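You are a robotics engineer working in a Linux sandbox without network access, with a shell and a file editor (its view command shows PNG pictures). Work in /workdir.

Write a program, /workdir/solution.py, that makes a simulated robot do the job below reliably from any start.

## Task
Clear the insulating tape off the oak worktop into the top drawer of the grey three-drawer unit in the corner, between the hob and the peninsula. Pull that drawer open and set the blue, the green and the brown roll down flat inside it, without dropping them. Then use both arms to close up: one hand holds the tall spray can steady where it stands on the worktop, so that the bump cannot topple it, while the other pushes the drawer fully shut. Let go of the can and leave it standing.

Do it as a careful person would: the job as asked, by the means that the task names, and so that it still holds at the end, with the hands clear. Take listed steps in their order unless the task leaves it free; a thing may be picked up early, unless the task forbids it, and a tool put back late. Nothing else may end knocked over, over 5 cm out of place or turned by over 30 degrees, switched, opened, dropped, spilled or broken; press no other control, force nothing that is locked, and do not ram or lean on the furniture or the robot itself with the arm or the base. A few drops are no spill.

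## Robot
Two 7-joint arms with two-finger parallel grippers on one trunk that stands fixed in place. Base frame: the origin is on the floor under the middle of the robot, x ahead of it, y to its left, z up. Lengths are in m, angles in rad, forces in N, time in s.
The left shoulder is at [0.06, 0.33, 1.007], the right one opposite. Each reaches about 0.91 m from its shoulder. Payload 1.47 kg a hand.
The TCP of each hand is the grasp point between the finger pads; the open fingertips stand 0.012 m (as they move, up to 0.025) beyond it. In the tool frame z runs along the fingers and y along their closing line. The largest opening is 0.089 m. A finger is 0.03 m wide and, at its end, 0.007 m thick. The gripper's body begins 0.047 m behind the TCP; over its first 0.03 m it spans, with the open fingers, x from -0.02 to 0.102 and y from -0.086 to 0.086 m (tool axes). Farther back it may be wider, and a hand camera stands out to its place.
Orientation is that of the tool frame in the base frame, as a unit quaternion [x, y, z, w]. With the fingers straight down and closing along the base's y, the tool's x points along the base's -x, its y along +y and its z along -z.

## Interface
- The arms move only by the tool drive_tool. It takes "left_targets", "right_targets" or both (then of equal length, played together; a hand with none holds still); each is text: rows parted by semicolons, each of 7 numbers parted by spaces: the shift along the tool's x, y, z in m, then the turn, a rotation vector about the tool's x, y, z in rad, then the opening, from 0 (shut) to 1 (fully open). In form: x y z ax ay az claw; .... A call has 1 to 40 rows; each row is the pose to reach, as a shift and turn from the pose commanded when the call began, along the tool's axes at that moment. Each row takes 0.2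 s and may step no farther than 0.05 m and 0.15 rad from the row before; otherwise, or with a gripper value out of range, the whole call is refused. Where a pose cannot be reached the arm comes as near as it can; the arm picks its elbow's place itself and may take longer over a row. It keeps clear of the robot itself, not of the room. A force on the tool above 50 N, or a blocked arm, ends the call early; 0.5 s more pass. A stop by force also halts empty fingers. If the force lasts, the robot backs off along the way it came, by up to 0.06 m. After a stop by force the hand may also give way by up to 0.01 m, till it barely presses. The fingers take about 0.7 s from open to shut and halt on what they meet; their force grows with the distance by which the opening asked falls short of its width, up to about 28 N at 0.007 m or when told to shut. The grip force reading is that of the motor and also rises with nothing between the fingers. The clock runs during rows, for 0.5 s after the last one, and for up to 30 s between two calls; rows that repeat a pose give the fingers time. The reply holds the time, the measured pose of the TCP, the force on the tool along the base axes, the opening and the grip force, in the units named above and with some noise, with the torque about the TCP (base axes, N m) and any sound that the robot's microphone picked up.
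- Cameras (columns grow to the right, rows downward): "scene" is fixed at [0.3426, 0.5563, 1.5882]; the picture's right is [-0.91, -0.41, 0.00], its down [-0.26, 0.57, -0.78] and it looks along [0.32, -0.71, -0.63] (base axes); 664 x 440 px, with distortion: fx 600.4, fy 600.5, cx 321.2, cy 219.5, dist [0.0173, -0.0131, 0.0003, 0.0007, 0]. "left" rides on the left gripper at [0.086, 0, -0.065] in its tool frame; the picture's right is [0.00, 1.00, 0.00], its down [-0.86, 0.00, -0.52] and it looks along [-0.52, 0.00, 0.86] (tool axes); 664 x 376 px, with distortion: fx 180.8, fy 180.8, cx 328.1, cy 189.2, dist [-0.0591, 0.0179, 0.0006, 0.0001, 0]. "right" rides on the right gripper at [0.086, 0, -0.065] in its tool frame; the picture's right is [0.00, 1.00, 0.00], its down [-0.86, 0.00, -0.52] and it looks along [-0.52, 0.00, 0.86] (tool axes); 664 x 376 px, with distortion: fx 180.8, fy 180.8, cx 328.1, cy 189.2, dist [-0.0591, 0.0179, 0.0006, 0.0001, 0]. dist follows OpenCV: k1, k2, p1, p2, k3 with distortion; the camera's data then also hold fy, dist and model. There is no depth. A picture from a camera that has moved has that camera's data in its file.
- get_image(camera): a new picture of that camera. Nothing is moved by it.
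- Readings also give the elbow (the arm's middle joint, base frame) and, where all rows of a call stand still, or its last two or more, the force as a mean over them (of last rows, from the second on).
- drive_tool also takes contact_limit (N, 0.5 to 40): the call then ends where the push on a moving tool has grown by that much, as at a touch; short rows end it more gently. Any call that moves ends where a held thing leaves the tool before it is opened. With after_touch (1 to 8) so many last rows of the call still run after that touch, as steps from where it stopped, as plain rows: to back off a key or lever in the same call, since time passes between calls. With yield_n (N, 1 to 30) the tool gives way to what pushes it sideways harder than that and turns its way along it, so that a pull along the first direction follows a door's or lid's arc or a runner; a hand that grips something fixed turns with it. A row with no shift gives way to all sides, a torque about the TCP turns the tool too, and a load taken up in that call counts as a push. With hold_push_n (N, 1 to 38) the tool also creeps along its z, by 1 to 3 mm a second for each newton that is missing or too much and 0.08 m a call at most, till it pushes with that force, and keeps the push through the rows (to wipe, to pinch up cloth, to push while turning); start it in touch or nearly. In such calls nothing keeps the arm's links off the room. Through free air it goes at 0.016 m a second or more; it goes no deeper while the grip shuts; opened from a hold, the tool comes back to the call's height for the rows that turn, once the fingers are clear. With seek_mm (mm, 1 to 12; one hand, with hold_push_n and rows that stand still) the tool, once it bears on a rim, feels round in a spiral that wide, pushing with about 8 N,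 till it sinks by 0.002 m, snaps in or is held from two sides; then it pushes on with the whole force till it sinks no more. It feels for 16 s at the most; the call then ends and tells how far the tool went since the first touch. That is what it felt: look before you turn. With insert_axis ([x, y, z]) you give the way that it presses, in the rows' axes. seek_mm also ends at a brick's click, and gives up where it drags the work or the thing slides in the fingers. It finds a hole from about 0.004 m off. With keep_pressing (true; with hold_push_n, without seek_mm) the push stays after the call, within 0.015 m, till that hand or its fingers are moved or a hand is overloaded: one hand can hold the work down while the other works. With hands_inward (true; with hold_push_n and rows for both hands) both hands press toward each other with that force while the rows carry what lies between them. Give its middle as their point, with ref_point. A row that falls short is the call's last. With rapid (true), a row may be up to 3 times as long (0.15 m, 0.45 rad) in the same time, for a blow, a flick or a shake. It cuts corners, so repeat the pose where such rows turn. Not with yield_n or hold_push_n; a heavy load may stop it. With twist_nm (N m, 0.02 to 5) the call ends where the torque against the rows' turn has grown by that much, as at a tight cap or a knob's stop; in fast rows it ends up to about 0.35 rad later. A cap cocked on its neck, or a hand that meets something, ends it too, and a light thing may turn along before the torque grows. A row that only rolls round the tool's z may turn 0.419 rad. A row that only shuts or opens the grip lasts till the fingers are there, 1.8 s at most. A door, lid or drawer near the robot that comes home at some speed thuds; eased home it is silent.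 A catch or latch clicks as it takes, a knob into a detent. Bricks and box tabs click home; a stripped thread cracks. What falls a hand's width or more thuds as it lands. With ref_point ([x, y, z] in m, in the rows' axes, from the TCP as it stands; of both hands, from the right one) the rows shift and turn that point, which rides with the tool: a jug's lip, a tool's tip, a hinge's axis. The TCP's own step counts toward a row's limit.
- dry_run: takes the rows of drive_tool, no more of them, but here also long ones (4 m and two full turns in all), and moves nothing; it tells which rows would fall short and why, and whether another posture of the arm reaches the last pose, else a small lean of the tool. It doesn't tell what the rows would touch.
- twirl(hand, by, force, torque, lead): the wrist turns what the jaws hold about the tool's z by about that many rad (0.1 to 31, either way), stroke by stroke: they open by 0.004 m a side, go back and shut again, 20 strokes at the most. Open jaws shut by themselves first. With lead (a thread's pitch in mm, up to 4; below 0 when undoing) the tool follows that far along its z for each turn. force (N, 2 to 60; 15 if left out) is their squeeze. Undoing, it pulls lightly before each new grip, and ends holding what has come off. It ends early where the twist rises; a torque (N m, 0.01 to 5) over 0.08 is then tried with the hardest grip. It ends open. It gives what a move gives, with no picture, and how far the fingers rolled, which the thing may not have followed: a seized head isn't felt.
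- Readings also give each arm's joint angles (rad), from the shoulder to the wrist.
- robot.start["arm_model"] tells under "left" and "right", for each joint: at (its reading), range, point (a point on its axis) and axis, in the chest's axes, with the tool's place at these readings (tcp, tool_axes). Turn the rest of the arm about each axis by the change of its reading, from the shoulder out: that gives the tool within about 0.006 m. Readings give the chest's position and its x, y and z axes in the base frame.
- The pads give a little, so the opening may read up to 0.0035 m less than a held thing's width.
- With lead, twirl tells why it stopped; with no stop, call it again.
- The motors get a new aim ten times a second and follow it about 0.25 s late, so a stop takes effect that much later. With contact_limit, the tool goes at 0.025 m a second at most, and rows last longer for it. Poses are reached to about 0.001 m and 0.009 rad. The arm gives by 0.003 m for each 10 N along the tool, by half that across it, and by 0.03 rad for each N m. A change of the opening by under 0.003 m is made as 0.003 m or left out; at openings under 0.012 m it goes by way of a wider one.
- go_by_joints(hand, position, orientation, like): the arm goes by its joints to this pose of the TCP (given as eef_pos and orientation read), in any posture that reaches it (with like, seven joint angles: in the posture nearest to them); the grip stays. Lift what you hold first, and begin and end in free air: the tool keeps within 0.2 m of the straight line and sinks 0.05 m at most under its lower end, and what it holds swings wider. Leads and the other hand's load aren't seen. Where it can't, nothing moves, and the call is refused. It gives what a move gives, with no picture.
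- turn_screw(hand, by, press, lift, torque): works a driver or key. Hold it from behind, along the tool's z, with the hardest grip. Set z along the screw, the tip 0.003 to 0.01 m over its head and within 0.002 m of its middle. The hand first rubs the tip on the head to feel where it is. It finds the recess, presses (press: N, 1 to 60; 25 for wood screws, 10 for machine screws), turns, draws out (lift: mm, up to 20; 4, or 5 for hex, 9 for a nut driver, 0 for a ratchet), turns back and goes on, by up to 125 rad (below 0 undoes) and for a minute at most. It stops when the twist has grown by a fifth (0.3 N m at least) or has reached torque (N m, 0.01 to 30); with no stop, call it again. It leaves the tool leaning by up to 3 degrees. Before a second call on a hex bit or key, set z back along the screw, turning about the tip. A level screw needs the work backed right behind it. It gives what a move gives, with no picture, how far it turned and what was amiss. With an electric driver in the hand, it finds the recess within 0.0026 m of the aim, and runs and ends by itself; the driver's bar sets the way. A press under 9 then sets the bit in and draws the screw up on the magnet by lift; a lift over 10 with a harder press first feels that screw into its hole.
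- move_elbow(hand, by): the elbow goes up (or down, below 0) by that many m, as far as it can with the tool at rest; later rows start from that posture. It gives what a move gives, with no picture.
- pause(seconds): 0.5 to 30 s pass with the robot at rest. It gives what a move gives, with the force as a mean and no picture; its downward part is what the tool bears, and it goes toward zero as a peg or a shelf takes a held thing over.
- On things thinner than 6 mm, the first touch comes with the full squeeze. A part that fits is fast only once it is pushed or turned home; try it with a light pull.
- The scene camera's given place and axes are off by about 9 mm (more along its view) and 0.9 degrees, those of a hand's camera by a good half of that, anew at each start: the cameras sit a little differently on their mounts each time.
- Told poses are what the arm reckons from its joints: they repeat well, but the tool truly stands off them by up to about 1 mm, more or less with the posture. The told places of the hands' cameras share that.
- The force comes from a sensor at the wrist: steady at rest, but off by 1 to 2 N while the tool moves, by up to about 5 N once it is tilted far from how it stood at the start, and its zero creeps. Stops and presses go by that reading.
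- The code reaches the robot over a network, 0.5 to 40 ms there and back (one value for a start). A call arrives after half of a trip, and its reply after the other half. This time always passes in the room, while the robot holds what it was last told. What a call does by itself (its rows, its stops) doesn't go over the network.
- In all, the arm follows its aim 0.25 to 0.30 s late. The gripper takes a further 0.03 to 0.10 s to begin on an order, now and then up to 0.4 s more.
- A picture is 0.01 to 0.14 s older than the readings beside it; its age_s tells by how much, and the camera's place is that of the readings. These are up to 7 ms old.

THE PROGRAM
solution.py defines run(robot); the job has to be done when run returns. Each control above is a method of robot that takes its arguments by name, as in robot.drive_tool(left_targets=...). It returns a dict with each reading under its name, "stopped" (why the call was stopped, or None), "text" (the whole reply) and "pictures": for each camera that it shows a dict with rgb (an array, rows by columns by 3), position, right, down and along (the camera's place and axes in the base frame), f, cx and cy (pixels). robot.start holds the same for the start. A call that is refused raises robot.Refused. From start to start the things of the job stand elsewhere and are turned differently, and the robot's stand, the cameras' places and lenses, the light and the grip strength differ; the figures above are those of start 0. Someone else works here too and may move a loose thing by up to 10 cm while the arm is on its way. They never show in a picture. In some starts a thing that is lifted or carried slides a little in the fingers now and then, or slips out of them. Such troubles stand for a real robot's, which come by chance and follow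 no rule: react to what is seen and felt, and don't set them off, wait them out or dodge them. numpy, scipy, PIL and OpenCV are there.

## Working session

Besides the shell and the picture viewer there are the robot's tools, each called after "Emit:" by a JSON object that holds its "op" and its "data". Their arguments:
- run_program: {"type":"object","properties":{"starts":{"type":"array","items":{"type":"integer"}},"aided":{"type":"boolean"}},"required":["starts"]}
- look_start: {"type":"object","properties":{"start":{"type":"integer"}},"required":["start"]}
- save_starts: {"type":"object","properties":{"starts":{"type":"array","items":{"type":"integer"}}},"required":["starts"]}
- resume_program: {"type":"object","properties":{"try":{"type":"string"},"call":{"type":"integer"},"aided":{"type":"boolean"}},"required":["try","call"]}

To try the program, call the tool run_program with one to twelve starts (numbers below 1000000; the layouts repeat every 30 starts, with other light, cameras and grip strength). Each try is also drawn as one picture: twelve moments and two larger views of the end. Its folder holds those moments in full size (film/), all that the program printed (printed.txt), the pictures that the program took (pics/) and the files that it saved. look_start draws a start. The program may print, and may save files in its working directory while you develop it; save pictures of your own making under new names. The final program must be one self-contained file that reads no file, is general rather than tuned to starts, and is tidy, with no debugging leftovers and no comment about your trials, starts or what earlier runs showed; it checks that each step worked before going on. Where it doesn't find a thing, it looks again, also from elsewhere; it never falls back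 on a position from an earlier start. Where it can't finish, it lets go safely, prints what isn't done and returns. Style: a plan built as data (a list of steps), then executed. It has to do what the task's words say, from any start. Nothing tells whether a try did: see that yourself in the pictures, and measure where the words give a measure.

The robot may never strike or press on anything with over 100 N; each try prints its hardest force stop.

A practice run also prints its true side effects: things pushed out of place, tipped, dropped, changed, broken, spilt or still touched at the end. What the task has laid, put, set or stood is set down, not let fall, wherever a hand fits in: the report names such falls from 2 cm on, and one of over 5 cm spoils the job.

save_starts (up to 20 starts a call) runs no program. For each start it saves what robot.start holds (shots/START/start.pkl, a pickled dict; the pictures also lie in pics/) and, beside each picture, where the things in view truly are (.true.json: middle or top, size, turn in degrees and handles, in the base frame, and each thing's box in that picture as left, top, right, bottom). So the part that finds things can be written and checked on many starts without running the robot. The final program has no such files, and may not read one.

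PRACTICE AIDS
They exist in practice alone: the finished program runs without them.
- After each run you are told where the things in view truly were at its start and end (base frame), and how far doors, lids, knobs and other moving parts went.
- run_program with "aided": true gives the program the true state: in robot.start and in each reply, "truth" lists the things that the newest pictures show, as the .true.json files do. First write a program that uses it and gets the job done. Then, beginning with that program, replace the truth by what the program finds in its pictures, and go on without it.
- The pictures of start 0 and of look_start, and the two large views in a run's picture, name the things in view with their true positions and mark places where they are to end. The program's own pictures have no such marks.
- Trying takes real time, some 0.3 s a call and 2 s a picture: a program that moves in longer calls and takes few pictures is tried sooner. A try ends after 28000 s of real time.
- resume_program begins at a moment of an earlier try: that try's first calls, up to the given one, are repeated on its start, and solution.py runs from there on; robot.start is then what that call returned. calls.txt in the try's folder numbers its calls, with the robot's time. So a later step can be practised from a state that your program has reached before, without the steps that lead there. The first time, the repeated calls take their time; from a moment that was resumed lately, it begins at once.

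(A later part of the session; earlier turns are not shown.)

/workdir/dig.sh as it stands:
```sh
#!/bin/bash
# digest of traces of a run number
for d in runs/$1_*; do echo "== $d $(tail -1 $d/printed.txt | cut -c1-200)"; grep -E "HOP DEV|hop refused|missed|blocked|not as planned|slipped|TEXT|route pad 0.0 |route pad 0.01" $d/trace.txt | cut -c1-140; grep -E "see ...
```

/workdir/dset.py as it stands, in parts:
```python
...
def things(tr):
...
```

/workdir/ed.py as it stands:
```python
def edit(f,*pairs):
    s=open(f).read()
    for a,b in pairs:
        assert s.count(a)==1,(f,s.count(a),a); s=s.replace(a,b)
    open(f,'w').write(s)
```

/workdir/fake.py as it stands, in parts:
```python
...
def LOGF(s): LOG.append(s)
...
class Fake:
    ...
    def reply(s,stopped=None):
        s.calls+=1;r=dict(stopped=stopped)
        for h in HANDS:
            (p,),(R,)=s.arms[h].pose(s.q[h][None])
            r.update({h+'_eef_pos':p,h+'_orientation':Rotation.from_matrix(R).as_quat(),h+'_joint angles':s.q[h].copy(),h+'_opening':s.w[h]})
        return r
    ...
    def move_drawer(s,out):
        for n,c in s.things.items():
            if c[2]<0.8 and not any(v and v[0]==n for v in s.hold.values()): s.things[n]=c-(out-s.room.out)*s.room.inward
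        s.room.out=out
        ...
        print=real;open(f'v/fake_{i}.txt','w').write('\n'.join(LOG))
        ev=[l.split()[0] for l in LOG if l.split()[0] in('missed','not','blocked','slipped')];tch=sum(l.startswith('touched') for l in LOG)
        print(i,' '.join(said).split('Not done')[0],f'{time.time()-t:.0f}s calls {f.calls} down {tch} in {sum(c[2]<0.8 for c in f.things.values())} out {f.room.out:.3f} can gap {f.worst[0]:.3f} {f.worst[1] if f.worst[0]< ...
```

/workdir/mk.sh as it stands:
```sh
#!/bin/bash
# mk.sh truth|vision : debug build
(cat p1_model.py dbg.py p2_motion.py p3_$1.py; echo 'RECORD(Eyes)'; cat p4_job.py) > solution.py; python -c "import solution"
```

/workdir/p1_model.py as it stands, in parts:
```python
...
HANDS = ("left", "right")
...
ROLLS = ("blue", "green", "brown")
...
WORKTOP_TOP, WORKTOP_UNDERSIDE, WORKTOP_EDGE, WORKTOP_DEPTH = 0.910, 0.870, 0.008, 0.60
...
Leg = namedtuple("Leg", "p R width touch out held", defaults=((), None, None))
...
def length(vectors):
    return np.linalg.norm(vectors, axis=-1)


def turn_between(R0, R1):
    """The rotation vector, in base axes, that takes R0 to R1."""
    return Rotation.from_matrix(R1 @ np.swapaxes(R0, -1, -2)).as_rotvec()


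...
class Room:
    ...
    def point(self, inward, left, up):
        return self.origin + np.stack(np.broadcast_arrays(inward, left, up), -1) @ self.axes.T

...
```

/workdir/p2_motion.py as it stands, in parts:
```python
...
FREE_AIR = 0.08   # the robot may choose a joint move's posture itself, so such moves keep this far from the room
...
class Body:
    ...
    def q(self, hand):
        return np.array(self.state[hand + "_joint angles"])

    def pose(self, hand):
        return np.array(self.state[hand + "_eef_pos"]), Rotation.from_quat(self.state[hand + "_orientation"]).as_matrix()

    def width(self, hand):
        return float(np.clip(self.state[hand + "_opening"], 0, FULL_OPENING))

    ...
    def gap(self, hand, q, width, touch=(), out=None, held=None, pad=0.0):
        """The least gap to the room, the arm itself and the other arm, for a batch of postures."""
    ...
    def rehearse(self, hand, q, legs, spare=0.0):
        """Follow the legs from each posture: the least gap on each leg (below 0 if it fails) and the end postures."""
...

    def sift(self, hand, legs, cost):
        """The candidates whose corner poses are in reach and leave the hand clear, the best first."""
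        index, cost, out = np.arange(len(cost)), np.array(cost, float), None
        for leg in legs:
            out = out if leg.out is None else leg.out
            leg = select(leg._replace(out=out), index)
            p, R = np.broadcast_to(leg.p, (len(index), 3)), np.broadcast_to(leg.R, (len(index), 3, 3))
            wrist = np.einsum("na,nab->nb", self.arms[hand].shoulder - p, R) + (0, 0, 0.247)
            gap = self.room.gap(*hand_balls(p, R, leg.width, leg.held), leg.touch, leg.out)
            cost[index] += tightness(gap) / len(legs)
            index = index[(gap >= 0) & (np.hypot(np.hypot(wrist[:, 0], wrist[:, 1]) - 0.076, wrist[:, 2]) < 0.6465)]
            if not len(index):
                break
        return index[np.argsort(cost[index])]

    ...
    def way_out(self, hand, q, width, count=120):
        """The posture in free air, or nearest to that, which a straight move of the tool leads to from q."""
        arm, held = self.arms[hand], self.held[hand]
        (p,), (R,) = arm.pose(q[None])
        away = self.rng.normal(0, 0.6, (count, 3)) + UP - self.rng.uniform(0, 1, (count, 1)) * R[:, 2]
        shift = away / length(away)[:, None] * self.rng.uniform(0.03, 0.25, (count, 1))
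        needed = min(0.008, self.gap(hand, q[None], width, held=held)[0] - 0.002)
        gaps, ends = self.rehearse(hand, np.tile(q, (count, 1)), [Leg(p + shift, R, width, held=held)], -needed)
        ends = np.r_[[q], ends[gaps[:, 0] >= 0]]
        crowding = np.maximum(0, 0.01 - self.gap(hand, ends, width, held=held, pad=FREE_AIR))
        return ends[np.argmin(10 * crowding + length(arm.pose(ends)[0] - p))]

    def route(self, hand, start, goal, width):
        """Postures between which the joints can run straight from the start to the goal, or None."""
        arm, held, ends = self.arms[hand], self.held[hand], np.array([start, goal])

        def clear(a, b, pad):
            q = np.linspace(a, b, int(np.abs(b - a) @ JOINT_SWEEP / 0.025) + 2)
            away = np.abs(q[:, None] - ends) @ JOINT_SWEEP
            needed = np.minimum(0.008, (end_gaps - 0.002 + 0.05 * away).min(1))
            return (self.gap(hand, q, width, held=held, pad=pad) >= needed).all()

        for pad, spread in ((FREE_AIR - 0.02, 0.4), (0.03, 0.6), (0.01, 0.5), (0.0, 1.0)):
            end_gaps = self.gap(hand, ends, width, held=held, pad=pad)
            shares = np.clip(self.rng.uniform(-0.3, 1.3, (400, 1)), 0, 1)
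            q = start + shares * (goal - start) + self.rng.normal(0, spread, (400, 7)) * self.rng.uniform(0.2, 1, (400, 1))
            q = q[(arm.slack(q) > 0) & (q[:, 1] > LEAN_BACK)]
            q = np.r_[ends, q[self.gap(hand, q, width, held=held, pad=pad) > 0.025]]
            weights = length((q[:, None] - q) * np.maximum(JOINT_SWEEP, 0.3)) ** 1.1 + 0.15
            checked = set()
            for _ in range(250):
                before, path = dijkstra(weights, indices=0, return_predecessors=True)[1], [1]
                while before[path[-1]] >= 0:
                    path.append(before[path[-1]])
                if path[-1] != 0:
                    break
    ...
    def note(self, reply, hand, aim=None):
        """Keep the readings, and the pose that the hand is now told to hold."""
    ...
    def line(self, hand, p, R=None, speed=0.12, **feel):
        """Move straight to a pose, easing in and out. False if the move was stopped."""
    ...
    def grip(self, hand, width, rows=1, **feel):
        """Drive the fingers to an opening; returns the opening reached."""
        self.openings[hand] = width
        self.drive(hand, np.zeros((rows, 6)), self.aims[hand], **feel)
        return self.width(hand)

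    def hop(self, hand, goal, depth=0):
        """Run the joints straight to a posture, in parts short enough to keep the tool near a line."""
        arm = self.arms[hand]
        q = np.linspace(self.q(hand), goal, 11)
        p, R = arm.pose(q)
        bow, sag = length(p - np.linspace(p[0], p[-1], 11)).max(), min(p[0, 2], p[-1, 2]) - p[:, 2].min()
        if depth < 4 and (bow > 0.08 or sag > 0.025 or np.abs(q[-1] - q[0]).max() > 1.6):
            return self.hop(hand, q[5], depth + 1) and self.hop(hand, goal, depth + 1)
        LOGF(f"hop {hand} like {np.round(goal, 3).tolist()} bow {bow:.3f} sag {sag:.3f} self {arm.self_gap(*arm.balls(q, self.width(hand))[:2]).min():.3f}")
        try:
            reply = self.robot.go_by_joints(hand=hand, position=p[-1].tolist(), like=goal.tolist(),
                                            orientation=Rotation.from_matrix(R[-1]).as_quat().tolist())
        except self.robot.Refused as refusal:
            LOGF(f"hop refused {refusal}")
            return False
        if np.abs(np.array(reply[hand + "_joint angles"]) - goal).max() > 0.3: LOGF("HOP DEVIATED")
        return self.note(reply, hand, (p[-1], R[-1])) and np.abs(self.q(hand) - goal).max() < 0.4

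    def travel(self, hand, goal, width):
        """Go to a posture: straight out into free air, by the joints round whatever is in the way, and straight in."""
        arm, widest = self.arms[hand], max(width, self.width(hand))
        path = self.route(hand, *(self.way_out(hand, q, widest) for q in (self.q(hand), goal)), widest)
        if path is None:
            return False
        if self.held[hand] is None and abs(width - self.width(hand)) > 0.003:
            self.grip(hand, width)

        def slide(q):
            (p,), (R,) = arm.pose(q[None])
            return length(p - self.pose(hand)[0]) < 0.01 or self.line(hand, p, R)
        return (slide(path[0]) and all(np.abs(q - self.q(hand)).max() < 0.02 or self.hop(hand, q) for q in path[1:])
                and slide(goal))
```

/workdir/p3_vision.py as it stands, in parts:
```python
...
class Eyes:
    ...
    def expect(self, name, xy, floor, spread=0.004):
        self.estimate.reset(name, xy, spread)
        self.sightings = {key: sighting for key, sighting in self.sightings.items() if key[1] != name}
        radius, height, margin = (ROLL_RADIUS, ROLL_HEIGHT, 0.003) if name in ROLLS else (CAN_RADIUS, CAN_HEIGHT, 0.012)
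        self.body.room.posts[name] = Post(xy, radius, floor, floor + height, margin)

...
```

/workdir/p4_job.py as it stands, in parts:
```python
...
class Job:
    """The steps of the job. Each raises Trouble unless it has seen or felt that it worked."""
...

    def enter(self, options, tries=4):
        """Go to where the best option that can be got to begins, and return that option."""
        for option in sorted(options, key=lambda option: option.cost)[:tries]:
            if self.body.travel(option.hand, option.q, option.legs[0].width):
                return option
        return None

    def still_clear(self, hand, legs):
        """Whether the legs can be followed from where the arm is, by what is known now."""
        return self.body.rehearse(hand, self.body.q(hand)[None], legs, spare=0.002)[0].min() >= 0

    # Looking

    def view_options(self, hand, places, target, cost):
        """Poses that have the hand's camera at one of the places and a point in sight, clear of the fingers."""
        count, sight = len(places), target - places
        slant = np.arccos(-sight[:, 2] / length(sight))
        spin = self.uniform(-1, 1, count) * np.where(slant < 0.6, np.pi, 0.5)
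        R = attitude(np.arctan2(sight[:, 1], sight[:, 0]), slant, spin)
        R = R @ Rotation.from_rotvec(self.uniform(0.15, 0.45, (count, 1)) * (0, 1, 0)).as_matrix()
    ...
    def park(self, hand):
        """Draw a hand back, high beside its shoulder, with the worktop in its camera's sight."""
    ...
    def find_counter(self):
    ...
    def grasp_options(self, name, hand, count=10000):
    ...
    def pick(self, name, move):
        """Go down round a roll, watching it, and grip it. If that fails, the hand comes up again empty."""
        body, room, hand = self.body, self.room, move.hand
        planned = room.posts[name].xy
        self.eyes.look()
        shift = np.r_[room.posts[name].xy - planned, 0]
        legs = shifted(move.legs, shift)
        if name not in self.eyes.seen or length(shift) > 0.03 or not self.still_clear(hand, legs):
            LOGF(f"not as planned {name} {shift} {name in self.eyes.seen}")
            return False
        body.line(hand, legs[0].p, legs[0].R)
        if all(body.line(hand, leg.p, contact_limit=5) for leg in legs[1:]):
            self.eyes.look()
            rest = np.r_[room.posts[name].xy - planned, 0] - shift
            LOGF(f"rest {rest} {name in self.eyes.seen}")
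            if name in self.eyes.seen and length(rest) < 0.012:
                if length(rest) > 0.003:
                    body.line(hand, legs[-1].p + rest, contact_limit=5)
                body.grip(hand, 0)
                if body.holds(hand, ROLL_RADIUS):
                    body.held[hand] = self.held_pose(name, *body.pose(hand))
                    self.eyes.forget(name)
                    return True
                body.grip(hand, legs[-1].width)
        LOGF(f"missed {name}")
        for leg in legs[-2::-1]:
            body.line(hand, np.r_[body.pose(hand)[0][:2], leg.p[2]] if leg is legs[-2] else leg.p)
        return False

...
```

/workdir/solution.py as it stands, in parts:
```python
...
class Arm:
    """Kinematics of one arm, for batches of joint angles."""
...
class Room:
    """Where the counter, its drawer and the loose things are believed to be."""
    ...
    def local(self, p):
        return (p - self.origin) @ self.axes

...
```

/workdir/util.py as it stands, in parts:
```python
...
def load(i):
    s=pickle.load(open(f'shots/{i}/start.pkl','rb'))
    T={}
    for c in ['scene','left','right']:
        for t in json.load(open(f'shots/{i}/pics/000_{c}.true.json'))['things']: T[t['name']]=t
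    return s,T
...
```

```bash
cd /workdir && python - <<'E'
from ed import edit
edit('p2_motion.py',
('''    def sift(self, hand, legs, cost):''','''    def can_follow(self, hand, legs):
        """Whether the legs can be followed from where the arm is, by what is known now."""
        return self.rehearse(hand, self.q(hand)[None], legs, spare=0.002)[0].min() >= 0

    def sift(self, hand, legs, cost):'''),
('''        arm, held = self.arms[hand], self.held[hand]
        (p,), (R,) = arm.pose(q[None])
        away''','''        arm = self.arms[hand]
        (p,), (R,) = arm.pose(q[None])
        away'''),
("self.gap(hand, q[None], width, held=held)[0] - 0.002)","self.gap(hand, q[None], width)[0] - 0.002)"),
("[Leg(p + shift, R, width, held=held)], -needed)","[Leg(p + shift, R, width)], -needed)"),
("self.gap(hand, ends, width, held=held, pad=FREE_AIR))","self.gap(hand, ends, width, pad=FREE_AIR))"),
("        arm, held, ends = self.arms[hand], self.held[hand], np.array([start, goal])","        arm, ends = self.arms[hand], np.array([start, goal])"),
("(self.gap(hand, q, width, held=held, pad=pad) >= needed)","(self.gap(hand, q, width, pad=pad) >= needed)"),
("end_gaps = self.gap(hand, ends, width, held=held, pad=pad)","end_gaps = self.gap(hand, ends, width, pad=pad)"),
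("q[self.gap(hand, q, width, held=held, pad=pad) > 0.025]","q[self.gap(hand, q, width, pad=pad) > 0.025]"),
('''        except self.robot.Refused as refusal:
            LOGF(f"hop refused {refusal}")
            return False
        if np.abs(np.array(reply[hand + "_joint angles"]) - goal).max() > 0.3: LOGF("HOP DEVIATED")
        return self.note(reply, hand, (p[-1], R[-1])) and np.abs(self.q(hand) - goal).max() < 0.4
''','''            arrived = self.note(reply, hand, (p[-1], R[-1]))
        except self.robot.Refused:
            LOGF("hop refused")
            arrived = self.can_follow(hand, [Leg(p[-1], R[-1], self.width(hand))]) and self.line(hand, p[-1], R[-1])
        LOGF(f"HOP DEVIATED {np.abs(self.q(hand) - goal).max():.2f}" if np.abs(self.q(hand) - goal).max() > 0.3 else "hop fine")
        return arrived and np.abs(self.q(hand) - goal).max() < 0.4
'''))
s=open('p2_motion.py').read()
i=s.index('    def travel(self, hand, goal, width):')
s=s[:i]+'''    def stands_at(self, hand, p, R):
        now_p, now_R = self.pose(hand)
        return length(p - now_p) < 0.01 and length(turn_between(now_R, R)) < 0.1

    def slide(self, hand, q):
        """Move the tool straight to where a posture has it."""
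        (p,), (R,) = self.arms[hand].pose(q[None])
        return self.stands_at(hand, p, R) or self.line(hand, p, R)

    def travel(self, hand, goal, width):
        """Take an empty hand to a posture and an opening: straight out into free air, by the joints, and straight in."""
        start = self.way_out(hand, self.q(hand), self.width(hand))
        path = self.route(hand, start, self.way_out(hand, goal, width), width)
        if path is None or not self.slide(hand, start):
            return
        if abs(width - self.width(hand)) > 0.003:
            self.grip(hand, width)
        if all(np.abs(q - self.q(hand)).max() < 0.02 or self.hop(hand, q) for q in path[1:]):
            self.slide(hand, goal)


'''
open('p2_motion.py','w').write(s)
s=open('p4_job.py').read()
a=s.index('    def enter(self'); b=s.index('    # Looking')
s=s[:a]+'''    def enter(self, options, tries=6):
        """Go to where the best option that can be got to begins, and return that option."""
        body = self.body
        for option in sorted(options, key=lambda option: option.cost)[:tries]:
            hand, entry = option.hand, option.legs[0]
            body.travel(hand, option.q, entry.width)
            if body.stands_at(hand, entry.p, entry.R) and body.can_follow(hand, option.legs):
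                return option
            LOGF("entry failed")
        return None

'''+s[b:]
s=s.replace('self.still_clear(','body.can_follow(')
open('p4_job.py','w').write(s)
E
grep -n "can_follow" p4_job.py; sed -i 's/missed|blocked/entry failed|missed|blocked/' dig.sh; ./mk.sh vision; sed -i "s/in('missed','not','blocked','slipped')/in('missed','not','blocked','slipped','entry')/" fake.py; timeout 570 ./ff.sh m 2
```

```text
40:            if body.stands_at(hand, entry.p, entry.R) and body.can_follow(hand, option.legs):
348:        if name not in self.eyes.seen or length(shift) > 0.03 or not body.can_follow(hand, legs):
406:            if attempt == 0 and body.can_follow(hand, planned.legs):
487:            if lost or length(shift) > 0.025 or not (share or body.can_follow(hand, shifted(option.legs, shift))):
512:            if body.can_follow(hand, [back]):
0 Done. 23s calls 113 down 3 in 3 not moved blue to [0.171 0.185] reach 0.725
2 Done. 23s calls 115 down 3 in 3 moved can to [0.071 0.152] reach 0.439
4 Done. 22s calls 111 down 3 in 3 missed moved brown to [ 0.194 -0.084] reach 0.741
6 Done. 23s calls 107 down 3 in 3 not moved blue to [0.329 0.19 ] reach 0.636
8 Done. 25s calls 112 down 3 in 3 missed moved brown to [0.17  0.011] reach 0.596
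10 Done. 24s calls 121 down 3 in 3 moved can to [0.315 0.326] reach 0.878
12 Done. 19s calls 112 down 3 in 3 moved can to [0.294 0.198] reach 0.664
14 Done. 23s calls 113 down 3 in 3 missed moved green to [0.216 0.125] reach 0.728
16 Done. 22s calls 108 down 3 in 3 not moved blue to [0.293 0.287] reach 0.635
18 Done. 23s calls 119 down 3 in 3 missed moved green to [0.269 0.068] reach 0.768
20 Done. 22s calls 117 down 3 in 3 missed moved blue to [0.27 0.14] reach 0.863
22 Done. 51s calls 135 down 4 in 3 missed moved brown to [ 0.207 -0.041] reach 0.748 SHORT
24 Done. 21s calls 109 down 3 in 3 not moved blue to [0.322 0.215] reach 0.732
26 Done. 27s calls 125 down 3 in 3 entry moved can to [0.066 0.097] reach 0.577
28 Done. 21s calls 113 down 3 in 3 missed moved brown to [ 0.195 -0.129] reach 0.683
1 Done. 27s calls 110 down 3 in 3 not moved blue to [0.308 0.2  ] reach 0.613
3 Done. 21s calls 112 down 3 in 3 moved can to [0.359 0.292] reach 0.649
5 Done. 88s calls 136 down 4 in 3 missed moved green to [0.262 0.17 ] reach 0.859
7 Done. 22s calls 115 down 3 in 3 missed moved green to [0.164 0.054] reach 0.596
9 Done. 18s calls 116 down 3 in 3 moved can to [0.227 0.344] reach 0.607
11 Done. 23s calls 111 down 3 in 3 missed moved brown to [ 0.226 -0.129] reach 0.765 SHORT
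13 Done. 21s calls 110 down 3 in 3 not moved green to [0.28  0.135] reach 0.685
15 Done. 18s calls 110 down 3 in 3 moved can to [0.151 0.318] reach 0.527
17 Done. 24s calls 115 down 3 in 3 missed moved green to [0.202 0.132] reach 0.766 SHORT
19 Done. 27s calls 116 down 3 in 3 missed entry entry moved green to [0.177 0.118] reach 0.689
21 Done. 20s calls 118 down 3 in 3 moved can to [0.147 0.316] reach 0.690
23 Done. 23s calls 125 down 3 in 3 missed moved green to [0.194 0.144] reach 0.749 SHORT
25 Done. 25s calls 113 down 3 in 3 not entry entry moved green to [0.205 0.065] reach 0.704
27 Done. 23s calls 121 down 3 in 3 missed moved brown to [ 0.321 -0.076] reach 0.859
29 Done. 22s calls 106 down 3 in 3 not moved green to [0.339 0.092] reach 0.728
```

```bash
cd /workdir && python - <<'E'
from ed import edit
edit('p2_motion.py',
('''        if path is None or not self.slide(hand, start):
            return
''','''        if path is None or not self.slide(hand, start):
            return False
'''),
('''            self.slide(hand, goal)

''','''            self.slide(hand, goal)
        return self.stands_at(hand, goal)

'''),
('''    def stands_at(self, hand, p, R):
        now_p, now_R = self.pose(hand)
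''','''    def stands_at(self, hand, q):
        """Whether the tool is where a posture has it."""
        ((p,), (R,)), (now_p, now_R) = self.arms[hand].pose(q[None]), self.pose(hand)
'''),
("return self.stands_at(hand, p, R) or","return self.stands_at(hand, q) or"))
edit('p4_job.py',
('''            hand, entry = option.hand, option.legs[0]
            body.travel(hand, option.q, entry.width)
            if body.stands_at(hand, entry.p, entry.R) and body.can_follow(hand, option.legs):
''','''            if body.travel(option.hand, option.q, option.legs[0].width) and body.can_follow(option.hand, option.legs):
'''))
E
./mk.sh vision && python fake.py - 1 3 21
```

```text
3 Done. 20s calls 103 down 3 in 3 out 0.000 can gap 0.011 
21 Done. 19s calls 109 down 3 in 3 out 0.000 can gap 0.011 
```

Emit:
{"op": "run_program", "data": {"starts": [83,84,85,86,87,88,89,111], "aided": true}}

```text
start 83: the program ran to its end; ended at 264 s after 197 calls; force stops 0; side effects: none; picture: runs/016_start83/film.png
truly, at the start (base frame, m): upper corner drawer middle [0.761, -0.16, 0.756], slid to 0.0 (shut 0.0, open 0.42); blue insulating tape middle [0.8, 0.037, 0.919], turned 180.0 degrees; green insulating tape middle [0.783, -0.054, 0.919], turned 44.0 degrees; brown insulating tape middle [0.775, -0.208, 0.919], turned -88.0 degrees; spray can middle [0.787, 0.138, 0.999], turned -128.0 degrees; lid middle [0.787, 0.138, 1.083], turned -128.0 degrees
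truly, at the end (base frame, m): upper corner drawer middle [0.761, -0.16, 0.756], slid to 0.0 (shut 0.0, open 0.42); spray can middle [0.787, 0.138, 0.999], turned -128.0 degrees
truly, parts that move: upper corner drawer slides from 0 (shut) to 420 (open) mm: 0 at the start, 0 to 294 on the way, 0 at the end; hob zone four key slides from 0 (shut) to 2 (open) mm: -0 at the start, -0 to -0 on the way, -0 at the end; medium corner drawer slides from 0 (shut) to 420 (open) mm: 0 at the start, 0 to 0 on the way, 0 at the end; narrow peninsula cupboard door turns from 0 (shut) to 88 (open) degrees: 0 at the start, 0 to 0 on the way, 0 at the end; hob zone three key slides from 0 (shut) to 2 (open) mm: -0 at the start, -0 to -0 on the way, -0 at the end; hob zone two key slides from 0 (shut) to 2 (open) mm: -0 at the start, -0 to -0 on the way, -0 at the end; hob zone one key slides from 0 (shut) to 2 (open) mm: -0 at the start, -0 to -0 on the way, -0 at the end
Done.

start 84: the program ran to its end; ended at 259 s after 192 calls; force stops 0; side effects: none; picture: runs/016_start84/film.png
truly, at the start (base frame, m): upper corner drawer middle [0.793, 0.426, 0.756], slid to 0.0 (shut 0.0, open 0.42); blue insulating tape middle [0.663, 0.593, 0.919], turned -135.0 degrees; green insulating tape middle [0.734, 0.547, 0.919], turned 50.0 degrees; brown insulating tape middle [0.858, 0.423, 0.919], turned -92.0 degrees; spray can middle [0.542, 0.682, 0.999], turned 156.0 degrees; hob zone four key middle [0.265, 0.796, 0.915], slid to -0.0 (shut 0.0, open 0.002); hob zone three key middle [0.23, 0.831, 0.915], slid to -0.0 (shut 0.0, open 0.002); hob zone two key middle [0.194, 0.866, 0.915], slid to -0.0 (shut 0.0, open 0.002); hob zone one key middle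 [0.159, 0.902, 0.915], slid to -0.0 (shut 0.0, open 0.002); lid middle [0.542, 0.682, 1.083], turned 156.0 degrees
truly, at the end (base frame, m): upper corner drawer middle [0.793, 0.426, 0.756], slid to 0.0 (shut 0.0, open 0.42); spray can middle [0.542, 0.682, 0.999], turned 155.0 degrees; lid middle [0.542, 0.682, 1.083], turned 155.0 degrees
truly, parts that move: upper corner drawer slides from 0 (shut) to 420 (open) mm: 0 at the start, 0 to 298.7 on the way, 0 at the end; hob zone four key slides from 0 (shut) to 2 (open) mm: -0 at the start, -0 to -0 on the way, -0 at the end; hob zone three key slides from 0 (shut) to 2 (open) mm: -0 at the start, -0 to -0 on the way, -0 at the end; hob zone two key slides from 0 (shut) to 2 (open) mm: -0 at the start, -0 to -0 on the way, -0 at the end; hob zone one key slides from 0 (shut) to 2 (open) mm: -0 at the start, -0 to -0 on the way, -0 at the end; medium corner drawer slides from 0 (shut) to 420 (open) mm: 0 at the start, 0 to 0 on the way, 0 at the end; narrow peninsula cupboard door turns from 0 (shut) to 88 (open) degrees: 0 at the start, 0 to 0 on the way, 0 at the end
Done.

start 85: the program ran to its end; ended at 261 s after 187 calls; force stops 0; side effects: none; picture: runs/016_start85/film.png
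truly, at the start (base frame, m): upper corner drawer middle [0.762, -0.26, 0.756], slid to 0.0 (shut 0.0, open 0.42); blue insulating tape middle [0.82, -0.058, 0.919], turned 106.0 degrees; green insulating tape middle [0.801, -0.157, 0.919], turned -70.0 degrees; brown insulating tape middle [0.817, -0.316, 0.919], turned -33.0 degrees; spray can middle [0.69, 0.108, 0.999], turned 33.0 degrees; lid middle [0.69, 0.108, 1.083], turned 33.0 degrees
truly, at the end (base frame, m): upper corner drawer middle [0.762, -0.26, 0.756], slid to 0.0 (shut 0.0, open 0.42); spray can middle [0.691, 0.108, 0.999], turned 33.0 degrees
truly, parts that move: upper corner drawer slides from 0 (shut) to 420 (open) mm: 0 at the start, 0 to 295.8 on the way, 0 at the end; hob zone three key slides from 0 (shut) to 2 (open) mm: -0 at the start, -0 to -0 on the way, -0 at the end; medium corner drawer slides from 0 (shut) to 420 (open) mm: 0 at the start, 0 to 0 on the way, 0 at the end; narrow peninsula cupboard door turns from 0 (shut) to 88 (open) degrees: 0 at the start, 0 to 0 on the way, 0 at the end; hob zone two key slides from 0 (shut) to 2 (open) mm: -0 at the start, -0 to -0 on the way, -0 at the end; hob zone one key slides from 0 (shut) to 2 (open) mm: -0 at the start, -0 to -0 on the way, -0 at the end
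Done.

start 86: the program ran to its end; ended at 264 s after 199 calls; force stops 0; side effects: none; picture: runs/016_start86/film.png
truly, at the start (base frame, m): upper corner drawer middle [0.761, -0.26, 0.756], slid to 0.0 (shut 0.0, open 0.42); blue insulating tape middle [0.783, -0.041, 0.919], turned -118.0 degrees; green insulating tape middle [0.803, -0.142, 0.919], turned -104.0 degrees; brown insulating tape middle [0.788, -0.283, 0.919], turned -46.0 degrees; spray can middle [0.586, -0.076, 0.999], turned -99.0 degrees; lid middle [0.586, -0.076, 1.083], turned -99.0 degrees
truly, at the end (base frame, m): upper corner drawer middle [0.761, -0.26, 0.756], slid to -0.0 (shut 0.0, open 0.42); spray can middle [0.586, -0.076, 0.999], turned -99.0 degrees
truly, parts that move: upper corner drawer slides from 0 (shut) to 420 (open) mm: 0 at the start, 0 to 293.4 on the way, -0 at the end; medium corner drawer slides from 0 (shut) to 420 (open) mm: 0 at the start, 0 to 0 on the way, 0 at the end; hob zone four key slides from 0 (shut) to 2 (open) mm: -0 at the start, -0 to -0 on the way, -0 at the end; narrow peninsula cupboard door turns from 0 (shut) to 88 (open) degrees: 0 at the start, 0 to 0 on the way, 0 at the end; hob zone three key slides from 0 (shut) to 2 (open) mm: -0 at the start, -0 to -0 on the way, -0 at the end; hob zone two key slides from 0 (shut) to 2 (open) mm: -0 at the start, -0 to -0 on the way, -0 at the end; hob zone one key slides from 0 (shut) to 2 (open) mm: -0 at the start, -0 to -0 on the way, -0 at the end
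Done.

start 87: the program ran to its end; ended at 253 s after 193 calls; force stops 0; side effects: none; picture: runs/016_start87/film.png
truly, at the start (base frame, m): upper corner drawer middle [0.811, -0.21, 0.756], slid to 0.0 (shut 0.0, open 0.42); blue insulating tape middle [0.837, 0.0, 0.919], turned 180.0 degrees; green insulating tape middle [0.845, -0.11, 0.919], turned -46.0 degrees; brown insulating tape middle [0.84, -0.231, 0.919], turned -51.0 degrees; spray can middle [0.765, 0.16, 0.999], turned -114.0 degrees; lid middle [0.765, 0.16, 1.083], turned -114.0 degrees
truly, at the end (base frame, m): upper corner drawer middle [0.811, -0.21, 0.756], slid to 0.0 (shut 0.0, open 0.42); spray can middle [0.765, 0.16, 0.999], turned -114.0 degrees
truly, parts that move: upper corner drawer slides from 0 (shut) to 420 (open) mm: 0 at the start, 0 to 293.2 on the way, 0 at the end; hob zone four key slides from 0 (shut) to 2 (open) mm: -0 at the start, -0 to -0 on the way, -0 at the end; medium corner drawer slides from 0 (shut) to 420 (open) mm: 0 at the start, 0 to 0 on the way, 0 at the end; narrow peninsula cupboard door turns from 0 (shut) to 88 (open) degrees: 0 at the start, 0 to 0 on the way, 0 at the end; hob zone three key slides from 0 (shut) to 2 (open) mm: -0 at the start, -0 to -0 on the way, -0 at the end; hob zone two key slides from 0 (shut) to 2 (open) mm: -0 at the start, -0 to -0 on the way, -0 at the end; hob zone one key slides from 0 (shut) to 2 (open) mm: -0 at the start, -0 to -0 on the way, -0 at the end; upper pan drawer slides from 0 (shut) to 420 (open) mm: 0 at the start, 0 to 0 on the way, 0 at the end
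Done.

start 88: the program ran to its end; ended at 256 s after 190 calls; force stops 0; side effects: none; picture: runs/016_start88/film.png
truly, at the start (base frame, m): upper corner drawer middle [0.761, -0.16, 0.756], slid to 0.0 (shut 0.0, open 0.42); blue insulating tape middle [0.78, 0.05, 0.919], turned 110.0 degrees; green insulating tape middle [0.8, -0.099, 0.92], turned 180.0 degrees; brown insulating tape middle [0.778, -0.203, 0.919], turned -109.0 degrees; spray can middle [0.887, 0.212, 0.999], turned -46.0 degrees
truly, at the end (base frame, m): upper corner drawer middle [0.761, -0.16, 0.756], slid to 0.0 (shut 0.0, open 0.42); spray can middle [0.887, 0.212, 0.999], turned -46.0 degrees
truly, parts that move: upper corner drawer slides from 0 (shut) to 420 (open) mm: 0 at the start, 0 to 293.4 on the way, 0 at the end; medium corner drawer slides from 0 (shut) to 420 (open) mm: 0 at the start, 0 to 0 on the way, 0 at the end; narrow peninsula cupboard door turns from 0 (shut) to 88 (open) degrees: 0 at the start, 0 to 0 on the way, 0 at the end; hob zone four key slides from 0 (shut) to 2 (open) mm: -0 at the start, -0 to -0 on the way, -0 at the end; hob zone three key slides from 0 (shut) to 2 (open) mm: -0 at the start, -0 to -0 on the way, -0 at the end; hob zone two key slides from 0 (shut) to 2 (open) mm: -0 at the start, -0 to -0 on the way, -0 at the end; hob zone one key slides from 0 (shut) to 2 (open) mm: -0 at the start, -0 to -0 on the way, -0 at the end
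Done.

start 89: the program ran to its end; ended at 249 s after 184 calls; force stops 0; side effects: none; picture: runs/016_start89/film.png
truly, at the start (base frame, m): upper corner drawer middle [0.722, 0.425, 0.756], slid to 0.0 (shut 0.0, open 0.42); blue insulating tape middle [0.598, 0.605, 0.919], turned -23.0 degrees; green insulating tape middle [0.674, 0.538, 0.919], turned 56.0 degrees; brown insulating tape middle [0.769, 0.401, 0.919], turned -135.0 degrees; spray can middle [0.564, 0.723, 0.999], turned -85.0 degrees; lid middle [0.564, 0.723, 1.083], turned -85.0 degrees
truly, at the end (base frame, m): upper corner drawer middle [0.722, 0.425, 0.756], slid to 0.0 (shut 0.0, open 0.42); spray can middle [0.565, 0.723, 0.999], turned -86.0 degrees
truly, parts that move: upper corner drawer slides from 0 (shut) to 420 (open) mm: 0 at the start, 0 to 299.1 on the way, 0 at the end; medium corner drawer slides from 0 (shut) to 420 (open) mm: 0 at the start, 0 to 0 on the way, 0 at the end; narrow peninsula cupboard door turns from 0 (shut) to 88 (open) degrees: 0 at the start, 0 to 0 on the way, 0 at the end; hob zone four key slides from 0 (shut) to 2 (open) mm: -0 at the start, -0 to -0 on the way, -0 at the end; hob zone three key slides from 0 (shut) to 2 (open) mm: -0 at the start, -0 to -0 on the way, -0 at the end
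Done.

start 111: the program ran to its end; ended at 248 s after 187 calls; force stops 0; side effects: none; picture: runs/016_start111/film.png
truly, at the start (base frame, m): upper corner drawer middle [0.761, -0.26, 0.756], slid to 0.0 (shut 0.0, open 0.42); blue insulating tape middle [0.813, -0.045, 0.919], turned 85.0 degrees; green insulating tape middle [0.784, -0.143, 0.919], turned 163.0 degrees; brown insulating tape middle [0.809, -0.328, 0.919], turned -178.0 degrees; spray can middle [0.779, 0.102, 0.999], turned -169.0 degrees
truly, at the end (base frame, m): upper corner drawer middle [0.761, -0.26, 0.756], slid to -0.0 (shut 0.0, open 0.42); spray can middle [0.779, 0.102, 0.999], turned -169.0 degrees
truly, parts that move: upper corner drawer slides from 0 (shut) to 420 (open) mm: 0 at the start, 0 to 294.1 on the way, -0 at the end; medium corner drawer slides from 0 (shut) to 420 (open) mm: 0 at the start, 0 to 0 on the way, 0 at the end; narrow peninsula cupboard door turns from 0 (shut) to 88 (open) degrees: 0 at the start, 0 to 0 on the way, 0 at the end; hob zone three key slides from 0 (shut) to 2 (open) mm: -0 at the start, -0 to -0 on the way, -0 at the end; hob zone two key slides from 0 (shut) to 2 (open) mm: -0 at the start, -0 to -0 on the way, -0 at the end; hob zone one key slides from 0 (shut) to 2 (open) mm: -0 at the start, -0 to -0 on the way, -0 at the end
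Done.
```

```bash
cd /workdir; ./dig.sh 016; cat > t_end.py <<'E'
import glob,pickle,sys,numpy as np
for d in sorted(sum((glob.glob(f'runs/{n}_*') for n in sys.argv[1:]),[])):
    C=pickle.load(open(d+'/calls.pkl','rb')); last={}; first={}
    for k,c in enumerate(C):
        for cam,T in c['pics']:
            for t in T or ():
                if 'centre' in t and ('tape' in t['name'] or 'roll' in t['name']):
                    last[t['name']]=t; first.setdefault(t['name'],t)
    print(d[5:],' '.join(f"{n[:5]} z{t['centre'][2]:.4f}" for n,t in sorted(last.items()) if 'insul' in n), '| tape measure moved %.3f'%np.linalg.norm(np.array(last['tape measure']['centre'])-first['tape measure']['centre']))
print(last['blue insulating tape'])
E
python t_end.py 013 014 015 016
```

```text
== runs/016_start111 Done.
== runs/016_start83 Done.
[  518] entry failed
== runs/016_start84 Done.
[  152] not as planned blue [0.06425901 0.06865606 0.        ] True
== runs/016_start85 Done.
[  532] entry failed
[  535] entry failed
== runs/016_start86 Done.
[   35] route pad 0.01 ends [0.03 0.03] nodes 3
[  110] entry failed
[  530] route pad 0.01 ends [0.03  0.013] nodes 4
== runs/016_start87 Done.
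[   20] HOP DEVIATED 0.45
[  520] route pad 0.01 ends [0.03 0.01] nodes 3
== runs/016_start88 Done.
[  530] entry failed
== runs/016_start89 Done.
013_start60 blue  z0.7380 brown z0.7380 green z0.7380 | tape measure moved 0.000
013_start61 blue  z0.7380 brown z0.7380 green z0.7380 | tape measure moved 0.000
013_start62 blue  z0.7380 brown z0.7380 green z0.7380 | tape measure moved 0.000
013_start63 blue  z0.7380 brown z0.7380 green z0.7380 | tape measure moved 0.000
014_start64 blue  z0.7380 brown z0.7380 green z0.7380 | tape measure moved 0.000
014_start65 blue  z0.7380 brown z0.7380 green z0.7380 | tape measure moved 0.000
014_start66 blue  z0.7380 brown z0.7380 green z0.7380 | tape measure moved 0.000
014_start67 blue  z0.7380 brown z0.7380 green z0.7380 | tape measure moved 0.000
014_start68 blue  z0.7380 brown z0.7380 green z0.7380 | tape measure moved 0.000
014_start69 blue  z0.7380 brown z0.7380 green z0.7380 | tape measure moved 0.000
014_start70 blue  z0.7380 brown z0.7380 green z0.7380 | tape measure moved 0.000
014_start71 blue  z0.7380 brown z0.7380 green z0.7380 | tape measure moved 0.000
014_start72 blue  z0.7380 brown z0.7380 green z0.7380 | tape measure moved 0.000
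014_start73 blue  z0.7380 brown z0.7380 green z0.7380 | tape measure moved 0.000
014_start74 blue  z0.7380 brown z0.7380 green z0.7380 | tape measure moved 0.000
014_start75 blue  z0.7380 brown z0.7380 green z0.7380 | tape measure moved 0.000
015_start76 blue  z0.7380 brown z0.7380 green z0.7380 | tape measure moved 0.000
015_start77 blue  z0.7380 brown z0.7380 green z0.7380 | tape measure moved 0.000
015_start78 blue  z0.7380 brown z0.7380 green z0.7380 | tape measure moved 0.000
015_start79 blue  z0.7380 brown z0.7380 green z0.7380 | tape measure moved 0.000
015_start80 blue  z0.7380 brown z0.7380 green z0.7380 | tape measure moved 0.000
015_start81 blue  z0.7380 brown z0.7380 green z0.7380 | tape measure moved 0.000
015_start82 blue  z0.7380 brown z0.7380 green z0.7380 | tape measure moved 0.000
016_start111 blue  z0.7380 brown z0.7380 green z0.7380 | tape measure moved 0.000
016_start83 blue  z0.7380 brown z0.7380 green z0.7380 | tape measure moved 0.000
016_start84 blue  z0.7380 brown z0.7380 green z0.7380 | tape measure moved 0.000
016_start85 blue  z0.7380 brown z0.7380 green z0.7380 | tape measure moved 0.000
016_start86 blue  z0.7380 brown z0.7380 green z0.7380 | tape measure moved 0.000
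016_start87 blue  z0.7380 brown z0.7380 green z0.7380 | tape measure moved 0.000
016_start88 blue  z0.7380 brown z0.7380 green z0.7380 | tape measure moved 0.000
016_start89 blue  z0.7380 brown z0.7380 green z0.7380 | tape measure moved 0.000
{'name': 'blue insulating tape', 'centre': [0.685, 0.479, 0.738], 'size': [0.062, 0.062, 0.019], 'yaw': -76.0, 'tilt': 0, 'foot_top_z': [0.728, 0.747]}
```

```bash
cd /workdir && for s in 83 85 86 88; do echo "== $s"; grep -v "kf \|edge \|fingers \|sight \|eyes#" runs/016_start$s/trace.txt | grep -B7 -A4 "entry failed" | cut -c1-200; done
```

```text
== 83
[  503] l t215.7 loc[0.233, 0.325, 1.037] e[-0.1, 0.2, -0.3] F[0.4, 0.3, -0.6] w0.0885 q[-0.24, 0.92, 0.25, 1.09, 1.43, 1.38, -2.0]  
[  504] can shift [ 0.00060034 -0.00184454  0.        ] False
[  506] l t216.8 loc[0.238, 0.303, 1.031] e[0.1, -0.1, 0.3] F[0.0, 0.1, -0.3] w0.0885 q[-0.2, 0.95, 0.26, 1.07, 1.43, 1.34, -2.0]  
[  507] can shift [ 0.00058577 -0.00185581  0.        ] False
[  508] l t217.7 loc[0.238, 0.303, 1.032] e[0.0, 0.1, 0.5] F[0.2, 0.1, -0.3] w0.0885 q[-0.2, 0.95, 0.26, 1.07, 1.43, 1.34, -2.0]  
[  514] l t220.1 loc[0.238, 0.303, 1.031] e[0.2, 0.1, -0.4] F[0.2, -0.1, -0.4] w0.0655 q[-0.2, 0.94, 0.26, 1.08, 1.44, 1.33, -2.01]  
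[  514] == push the drawer shut
[  518] entry failed
[  518] route pad 0.06 ends [ 0.03  -0.008] nodes 2
[  530] r t225.3 loc[-0.266, -0.334, 1.286] e[0.5, 0.2, -0.2] F[0.2, 0.2, -0.8] w0.0 q[-0.18, -0.65, -0.75, 1.85, 0.65, 1.87, -1.8]  
[  530] hop right like [0.32, -0.397, -0.042, 2.133, -0.153, 1.436, -2.215] bow 0.036 sag 0.000 self 0.145
[  537] r t227.7 loc[-0.134, -0.11, 1.07] e[-0.3, -0.6, -0.3] F[0.0, 0.1, -0.8] w0.0 q[0.32, -0.4, -0.05, 2.13, -0.15, 1.44, -2.22]  
== 85
[  519] l t212.8 loc[0.128, 0.389, 1.03] e[0.2, -0.0, 0.3] F[1.0, -0.7, -0.2] w0.0888 q[0.69, 0.31, -0.66, 2.08, 2.16, 1.16, -2.37]  
[  520] can shift [ 0.00171375 -0.0001045   0.        ] True
[  522] l t214.0 loc[0.14, 0.372, 1.028] e[-0.4, -0.0, 0.2] F[0.7, -0.5, -0.1] w0.0888 q[0.69, 0.36, -0.64, 2.03, 2.2, 1.14, -2.36]  
[  523] can shift [ 0.00178492 -0.00011126  0.        ] False
[  524] l t214.9 loc[0.141, 0.374, 1.028] e[0.0, 1.2, 0.4] F[1.0, -0.3, 0.0] w0.0888 q[0.69, 0.36, -0.64, 2.03, 2.2, 1.14, -2.36]  
[  528] l t216.6 loc[0.141, 0.373, 1.028] e[-0.1, 0.5, -0.4] F[0.8, -1.2, 0.7] w0.0655 q[0.69, 0.36, -0.64, 2.03, 2.2, 1.14, -2.37]  
[  528] == push the drawer shut
[  532] entry failed
[  535] entry failed
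[  535] route pad 0.06 ends [0.03  0.027] nodes 2
[  560] r t225.7 loc[-0.234, -0.242, 1.289] e[0.0, 0.1, 0.1] F[0.7, -1.9, -1.1] w0.0 q[-0.27, -0.55, -0.71, 1.85, 0.77, 1.83, -1.68]  
[  560] hop right like [0.604, -0.757, -0.372, 2.38, -0.079, 1.518, -1.533] bow 0.040 sag 0.000 self 0.130
[  565] r t227.5 loc[-0.228, -0.016, 1.054] e[-0.0, 0.5, 0.0] F[-0.2, -0.2, -0.3] w0.0 q[0.6, -0.76, -0.36, 2.38, -0.08, 1.52, -1.53]  
== 86
[   99] hop right like [0.571, -0.531, -0.612, 2.37, -1.533, 0.435, -1.715] bow 0.060 sag 0.000 self 0.098
[  103] r t49.2 loc[0.025, -0.135, 1.143] e[-0.5, 0.0, -0.3] F[-0.7, -2.0, -0.4] w0.0 q[0.53, -0.52, -0.58, 2.37, -1.52, 0.42, -1.72]  
[  103] hop fine
[  103] hop right like [1.375, -0.481, -1.071, 2.142, -0.439, 1.274, -2.642] bow 0.058 sag 0.000 self 0.169
[  107] r t51.9 loc[-0.073, -0.019, 0.998] e[0.1, 0.0, -0.5] F[0.0, 0.4, 0.3] w0.0 q[1.35, -0.46, -1.06, 2.14, -0.42, 1.26, -2.66]  
[  107] hop fine
[  110] r t53.1 loc[-0.058, 0.002, 0.952] e[0.4, -0.8, 0.1] F[0.4, 0.3, 0.7] w0.0 q[1.48, -0.32, -1.22, 2.18, -0.34, 1.1, -2.7]  
[  110] entry failed
[  110] route pad 0.06 ends [0.03 0.03] nodes 2
[  113] r t55.0 loc[-0.076, 0.001, 0.995] e[-0.6, 1.0, 0.5] F[0.4, 0.1, 0.3] w0.0 q[1.37, -0.44, -1.04, 2.15, -0.39, 1.25, -2.63]  
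[  113] hop right like [1.445, -0.577, -1.038, 2.207, -0.511, 1.293, -2.495] bow 0.000 sag 0.000 self 0.166
[  116] r t56.7 loc[-0.095, 0.01, 0.991] e[0.3, 0.3, -0.5] F[0.3, 0.1, 0.3] w0.0 q[1.42, -0.55, -1.02, 2.21, -0.49, 1.28, -2.51]  
== 88
[  518] l t209.3 loc[0.325, 0.393, 1.021] e[-0.1, 0.7, -0.7] F[0.1, 0.1, -0.9] w0.0888 q[0.19, 1.06, -0.61, 1.02, 2.21, 1.33, -1.94]  
[  519] can shift [ 0.00187597 -0.00140896  0.        ] True
[  521] l t210.6 loc[0.338, 0.375, 1.02] e[-0.2, 0.1, -0.4] F[-0.2, 0.1, -1.5] w0.0888 q[0.18, 1.12, -0.6, 0.91, 2.22, 1.28, -1.9]  
[  522] can shift [ 0.00187597 -0.00140896  0.        ] False
[  523] l t211.5 loc[0.338, 0.375, 1.021] e[-0.3, -0.1, 0.4] F[-0.2, 0.1, -1.2] w0.0888 q[0.18, 1.12, -0.6, 0.91, 2.22, 1.28, -1.9]  
[  526] l t213.2 loc[0.338, 0.375, 1.021] e[-0.0, 0.1, 0.2] F[-0.5, 0.5, -1.1] w0.0649 q[0.18, 1.12, -0.6, 0.91, 2.22, 1.28, -1.9]  
[  526] == push the drawer shut
[  530] entry failed
[  530] route pad 0.06 ends [ 0.03  -0.007] nodes 2
[  544] r t218.4 loc[-0.267, -0.333, 1.286] e[-0.1, -0.1, -0.1] F[-0.1, -0.2, -0.2] w0.0 q[-0.17, -0.65, -0.75, 1.85, 0.65, 1.87, -1.79]  
[  544] hop right like [0.316, -0.402, -0.04, 2.135, -0.153, 1.433, -2.213] bow 0.036 sag 0.000 self 0.145
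[  548] r t220.1 loc[-0.134, -0.108, 1.071] e[0.4, 0.2, -0.4] F[0.5, 0.2, -0.5] w0.0 q[0.32, -0.4, -0.04, 2.13, -0.15, 1.44, -2.22]  
```

```bash
cd /workdir && cat > t_mv.py <<'E'
import glob,pickle,sys,numpy as np
import solution as S
for d in sorted(glob.glob('runs/0*_*')):
    try: C=pickle.load(open(d+'/calls.pkl','rb')); st=pickle.load(open(d+'/start.pkl','rb'))
    except Exception: continue
    arms=[S.Arm(st,h) for h in S.HANDS]; last={}; picked=set()
    for k,c in enumerate(C):
        if c['method']=='forget': picked.add(c['args'][0])
        for pic in c['pics']:
            T=pic[1] if isinstance(pic,tuple) else None
            for t in T or ():
                if not isinstance(t,dict) or 'centre' not in t or not ('insul' in t['name'] or t['name'] in('spray can','tape measure')): continue
                n=t['name'].split()[0]; p=np.array(t['centre'])
                if n in last and n not in picked and np.linalg.norm(p-last[n])>0.02 and c['origin']:
                    room=S.Room(*c['origin']); rr=lambda p:min(np.linalg.norm((p-a.shoulder)[:2]) for a in arms)
                    print(d[5:],n,room.local(last[n])[:2].round(3),room.local(p)[:2].round(3),'%.3f reach %.3f -> %.3f'%(np.linalg.norm(p-last[n]),rr(last[n]),rr(p)))
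                last[n]=p
E
python t_mv.py
```

```text
010_start36 green [0.255 0.124] [0.35  0.144] 0.097 reach 0.592 -> 0.671
010_start56 blue [0.239 0.219] [0.3   0.194] 0.066 reach 0.779 -> 0.827
011_start32 blue [0.257 0.202] [0.31  0.211] 0.053 reach 0.595 -> 0.644
013_start63 blue [0.268 0.206] [0.354 0.21 ] 0.086 reach 0.591 -> 0.669
014_start69 blue [0.231 0.217] [0.254 0.303] 0.089 reach 0.646 -> 0.642
014_start73 blue [0.246 0.2  ] [0.203 0.242] 0.060 reach 0.634 -> 0.584
015_start76 brown [ 0.249 -0.026] [ 0.247 -0.093] 0.066 reach 0.742 -> 0.785
015_start77 blue [0.264 0.181] [0.212 0.219] 0.064 reach 0.838 -> 0.803
015_start78 green [0.238 0.111] [0.156 0.12 ] 0.083 reach 0.746 -> 0.670
015_start79 green [0.255 0.111] [0.231 0.16 ] 0.055 reach 0.763 -> 0.753
016_start84 blue [0.242 0.209] [0.335 0.212] 0.093 reach 0.658 -> 0.745
```

```bash
cd /workdir && cat > t_reach.py <<'E'
import sys; sys.argv=['x']
from fake import *
for i in (20,5,17):
    f=Fake(i,'-',1); job=Job(f); job.find_counter(); room=job.room
    room.out=0.295; f.move_drawer(0.295)
    for h in HANDS: job.park(h)
    print(i,{n:room.local(f.things[n])[:2].round(2).tolist() for n in f.things})
    for n in ROLLS[1:]: room.posts.pop(n)
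    for left in (0.25,0.16,0.05,-0.05):
        row=''
        for inw in (0.27,0.29,0.31,0.33,0.35,0.37):
            p=room.point(inw,left,0); job.eyes.expect('blue',p[:2],WORKTOP_TOP)
            row+=f" | {min(length((p-job.body.arms[h].shoulder)[:2]) for h in HANDS):.3f} "+'/'.join(str(len(job.grasp_options('blue',h))) for h in HANDS)
        print(left,row,flush=True)
E
python t_reach.py
```

```text
Traceback (most recent call last):
  File "/workdir/t_reach.py", line 6, in <module>
    for h in HANDS: job.park(h)
                    ~~~~~~~~^^^
  File "p4_job.py", line 63, in park
    if not self.enter(self.view_options(hand, places, target, np.abs(heading - arm.side * 0.7))):
           ~~~~~~~~~~^^^^^^^^^^^^^^^^^^^^^^^^^^^^^^^^^^^^^^^^^^^^^^^^^^^^^^^^^^^^^^^^^^^^^^^^^^^
  File "p4_job.py", line 38, in enter
    if body.travel(option.hand, option.q, option.legs[0].width) and body.can_follow(option.hand, option.legs):
       ~~~~~~~~~~~^^^^^^^^^^^^^^^^^^^^^^^^^^^^^^^^^^^^^^^^^^^^^
  File "p2_motion.py", line 264, in travel
    if all(np.abs(q - self.q(hand)).max() < 0.02 or self.hop(hand, q) for q in path[1:]):
       ~~~^^^^^^^^^^^^^^^^^^^^^^^^^^^^^^^^^^^^^^^^^^^^^^^^^^^^^^^^^^^^^^^^^^^^^^^^^^^^^^
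  File "p2_motion.py", line 264, in <genexpr>
    if all(np.abs(q - self.q(hand)).max() < 0.02 or self.hop(hand, q) for q in path[1:]):
                                                    ~~~~~~~~^^^^^^^^^
  File "p2_motion.py", line 237, in hop
    reply = self.robot.go_by_joints(hand=hand, position=p[-1].tolist(), like=goal.tolist(),
  File "/workdir/fake.py", line 52, in go_by_joints
    s.q[hand]=q;s.disturb(hand,s.arms[hand].pose(q[None])[0][0]);s.audit(hand)
                                                                 ~~~~~~~^^^^^^
  File "/workdir/fake.py", line 49, in audit
    if d.min()<s.worst[0]: s.worst=(d.min(),[l for l in LOG if l.startswith('==')][-1][3:20]+f' {h} ball {d.argmin()} w {s.w[h]:.3f} '+sys._getframe(1).f_code.co_name)
                                            ~~~~~~~~~~~~~~~~~~~~~~~~~~~~~~~~~~~~~~^^^^
IndexError: list index out of range
```

```bash
cd /workdir && sed -i 's/^from fake import \*/from fake import *\nLOG.append("== x")/' t_reach.py && python t_reach.py
```

```text
20 {'blue': [0.25, 0.22], 'green': [0.24, 0.06], 'brown': [0.24, -0.05], 'can': [0.06, 0.39]}
0.25  | 0.841 25/0 | 0.860 21/0 | 0.879 14/0 | 0.898 0/0 | 0.918 0/0 | 0.937 0/0
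0.16  | 0.871 54/181 | 0.889 60/167 | 0.908 0/0 | 0.927 0/0 | 0.945 0/0 | 0.964 0/0
0.05  | 0.835 0/206 | 0.855 0/182 | 0.874 0/195 | 0.894 0/134 | 0.913 0/0 | 0.932 0/0
-0.05  | 0.815 0/198 | 0.835 0/196 | 0.854 0/196 | 0.874 0/169 | 0.894 0/156 | 0.914 0/0
5 {'blue': [0.24, 0.23], 'green': [0.26, 0.12], 'brown': [0.24, -0.05], 'can': [0.06, 0.11]}
0.25  | 0.841 191/0 | 0.860 174/0 | 0.879 186/0 | 0.899 99/0 | 0.918 0/0 | 0.937 0/0
0.16  | 0.871 142/16 | 0.889 120/0 | 0.908 0/0 | 0.927 0/0 | 0.945 0/0 | 0.964 0/0
0.05  | 0.836 0/107 | 0.855 0/107 | 0.874 0/78 | 0.894 0/76 | 0.913 0/0 | 0.933 0/0
-0.05  | 0.815 0/195 | 0.835 0/195 | 0.855 0/194 | 0.875 0/173 | 0.894 0/146 | 0.914 0/0
17 {'blue': [0.26, 0.18], 'green': [0.27, 0.08], 'brown': [0.26, -0.04], 'can': [0.08, 0.26]}
0.25  | 0.868 70/75 | 0.886 32/42 | 0.905 0/0 | 0.924 0/0 | 0.942 0/0 | 0.961 0/0
0.16  | 0.839 0/185 | 0.858 0/167 | 0.877 0/160 | 0.896 0/126 | 0.916 0/0 | 0.935 0/0
0.05  | 0.815 0/202 | 0.835 0/202 | 0.855 0/177 | 0.875 0/194 | 0.894 0/140 | 0.914 0/0
-0.05  | 0.807 0/208 | 0.827 0/208 | 0.847 0/191 | 0.867 0/175 | 0.887 0/149 | 0.907 0/20
```

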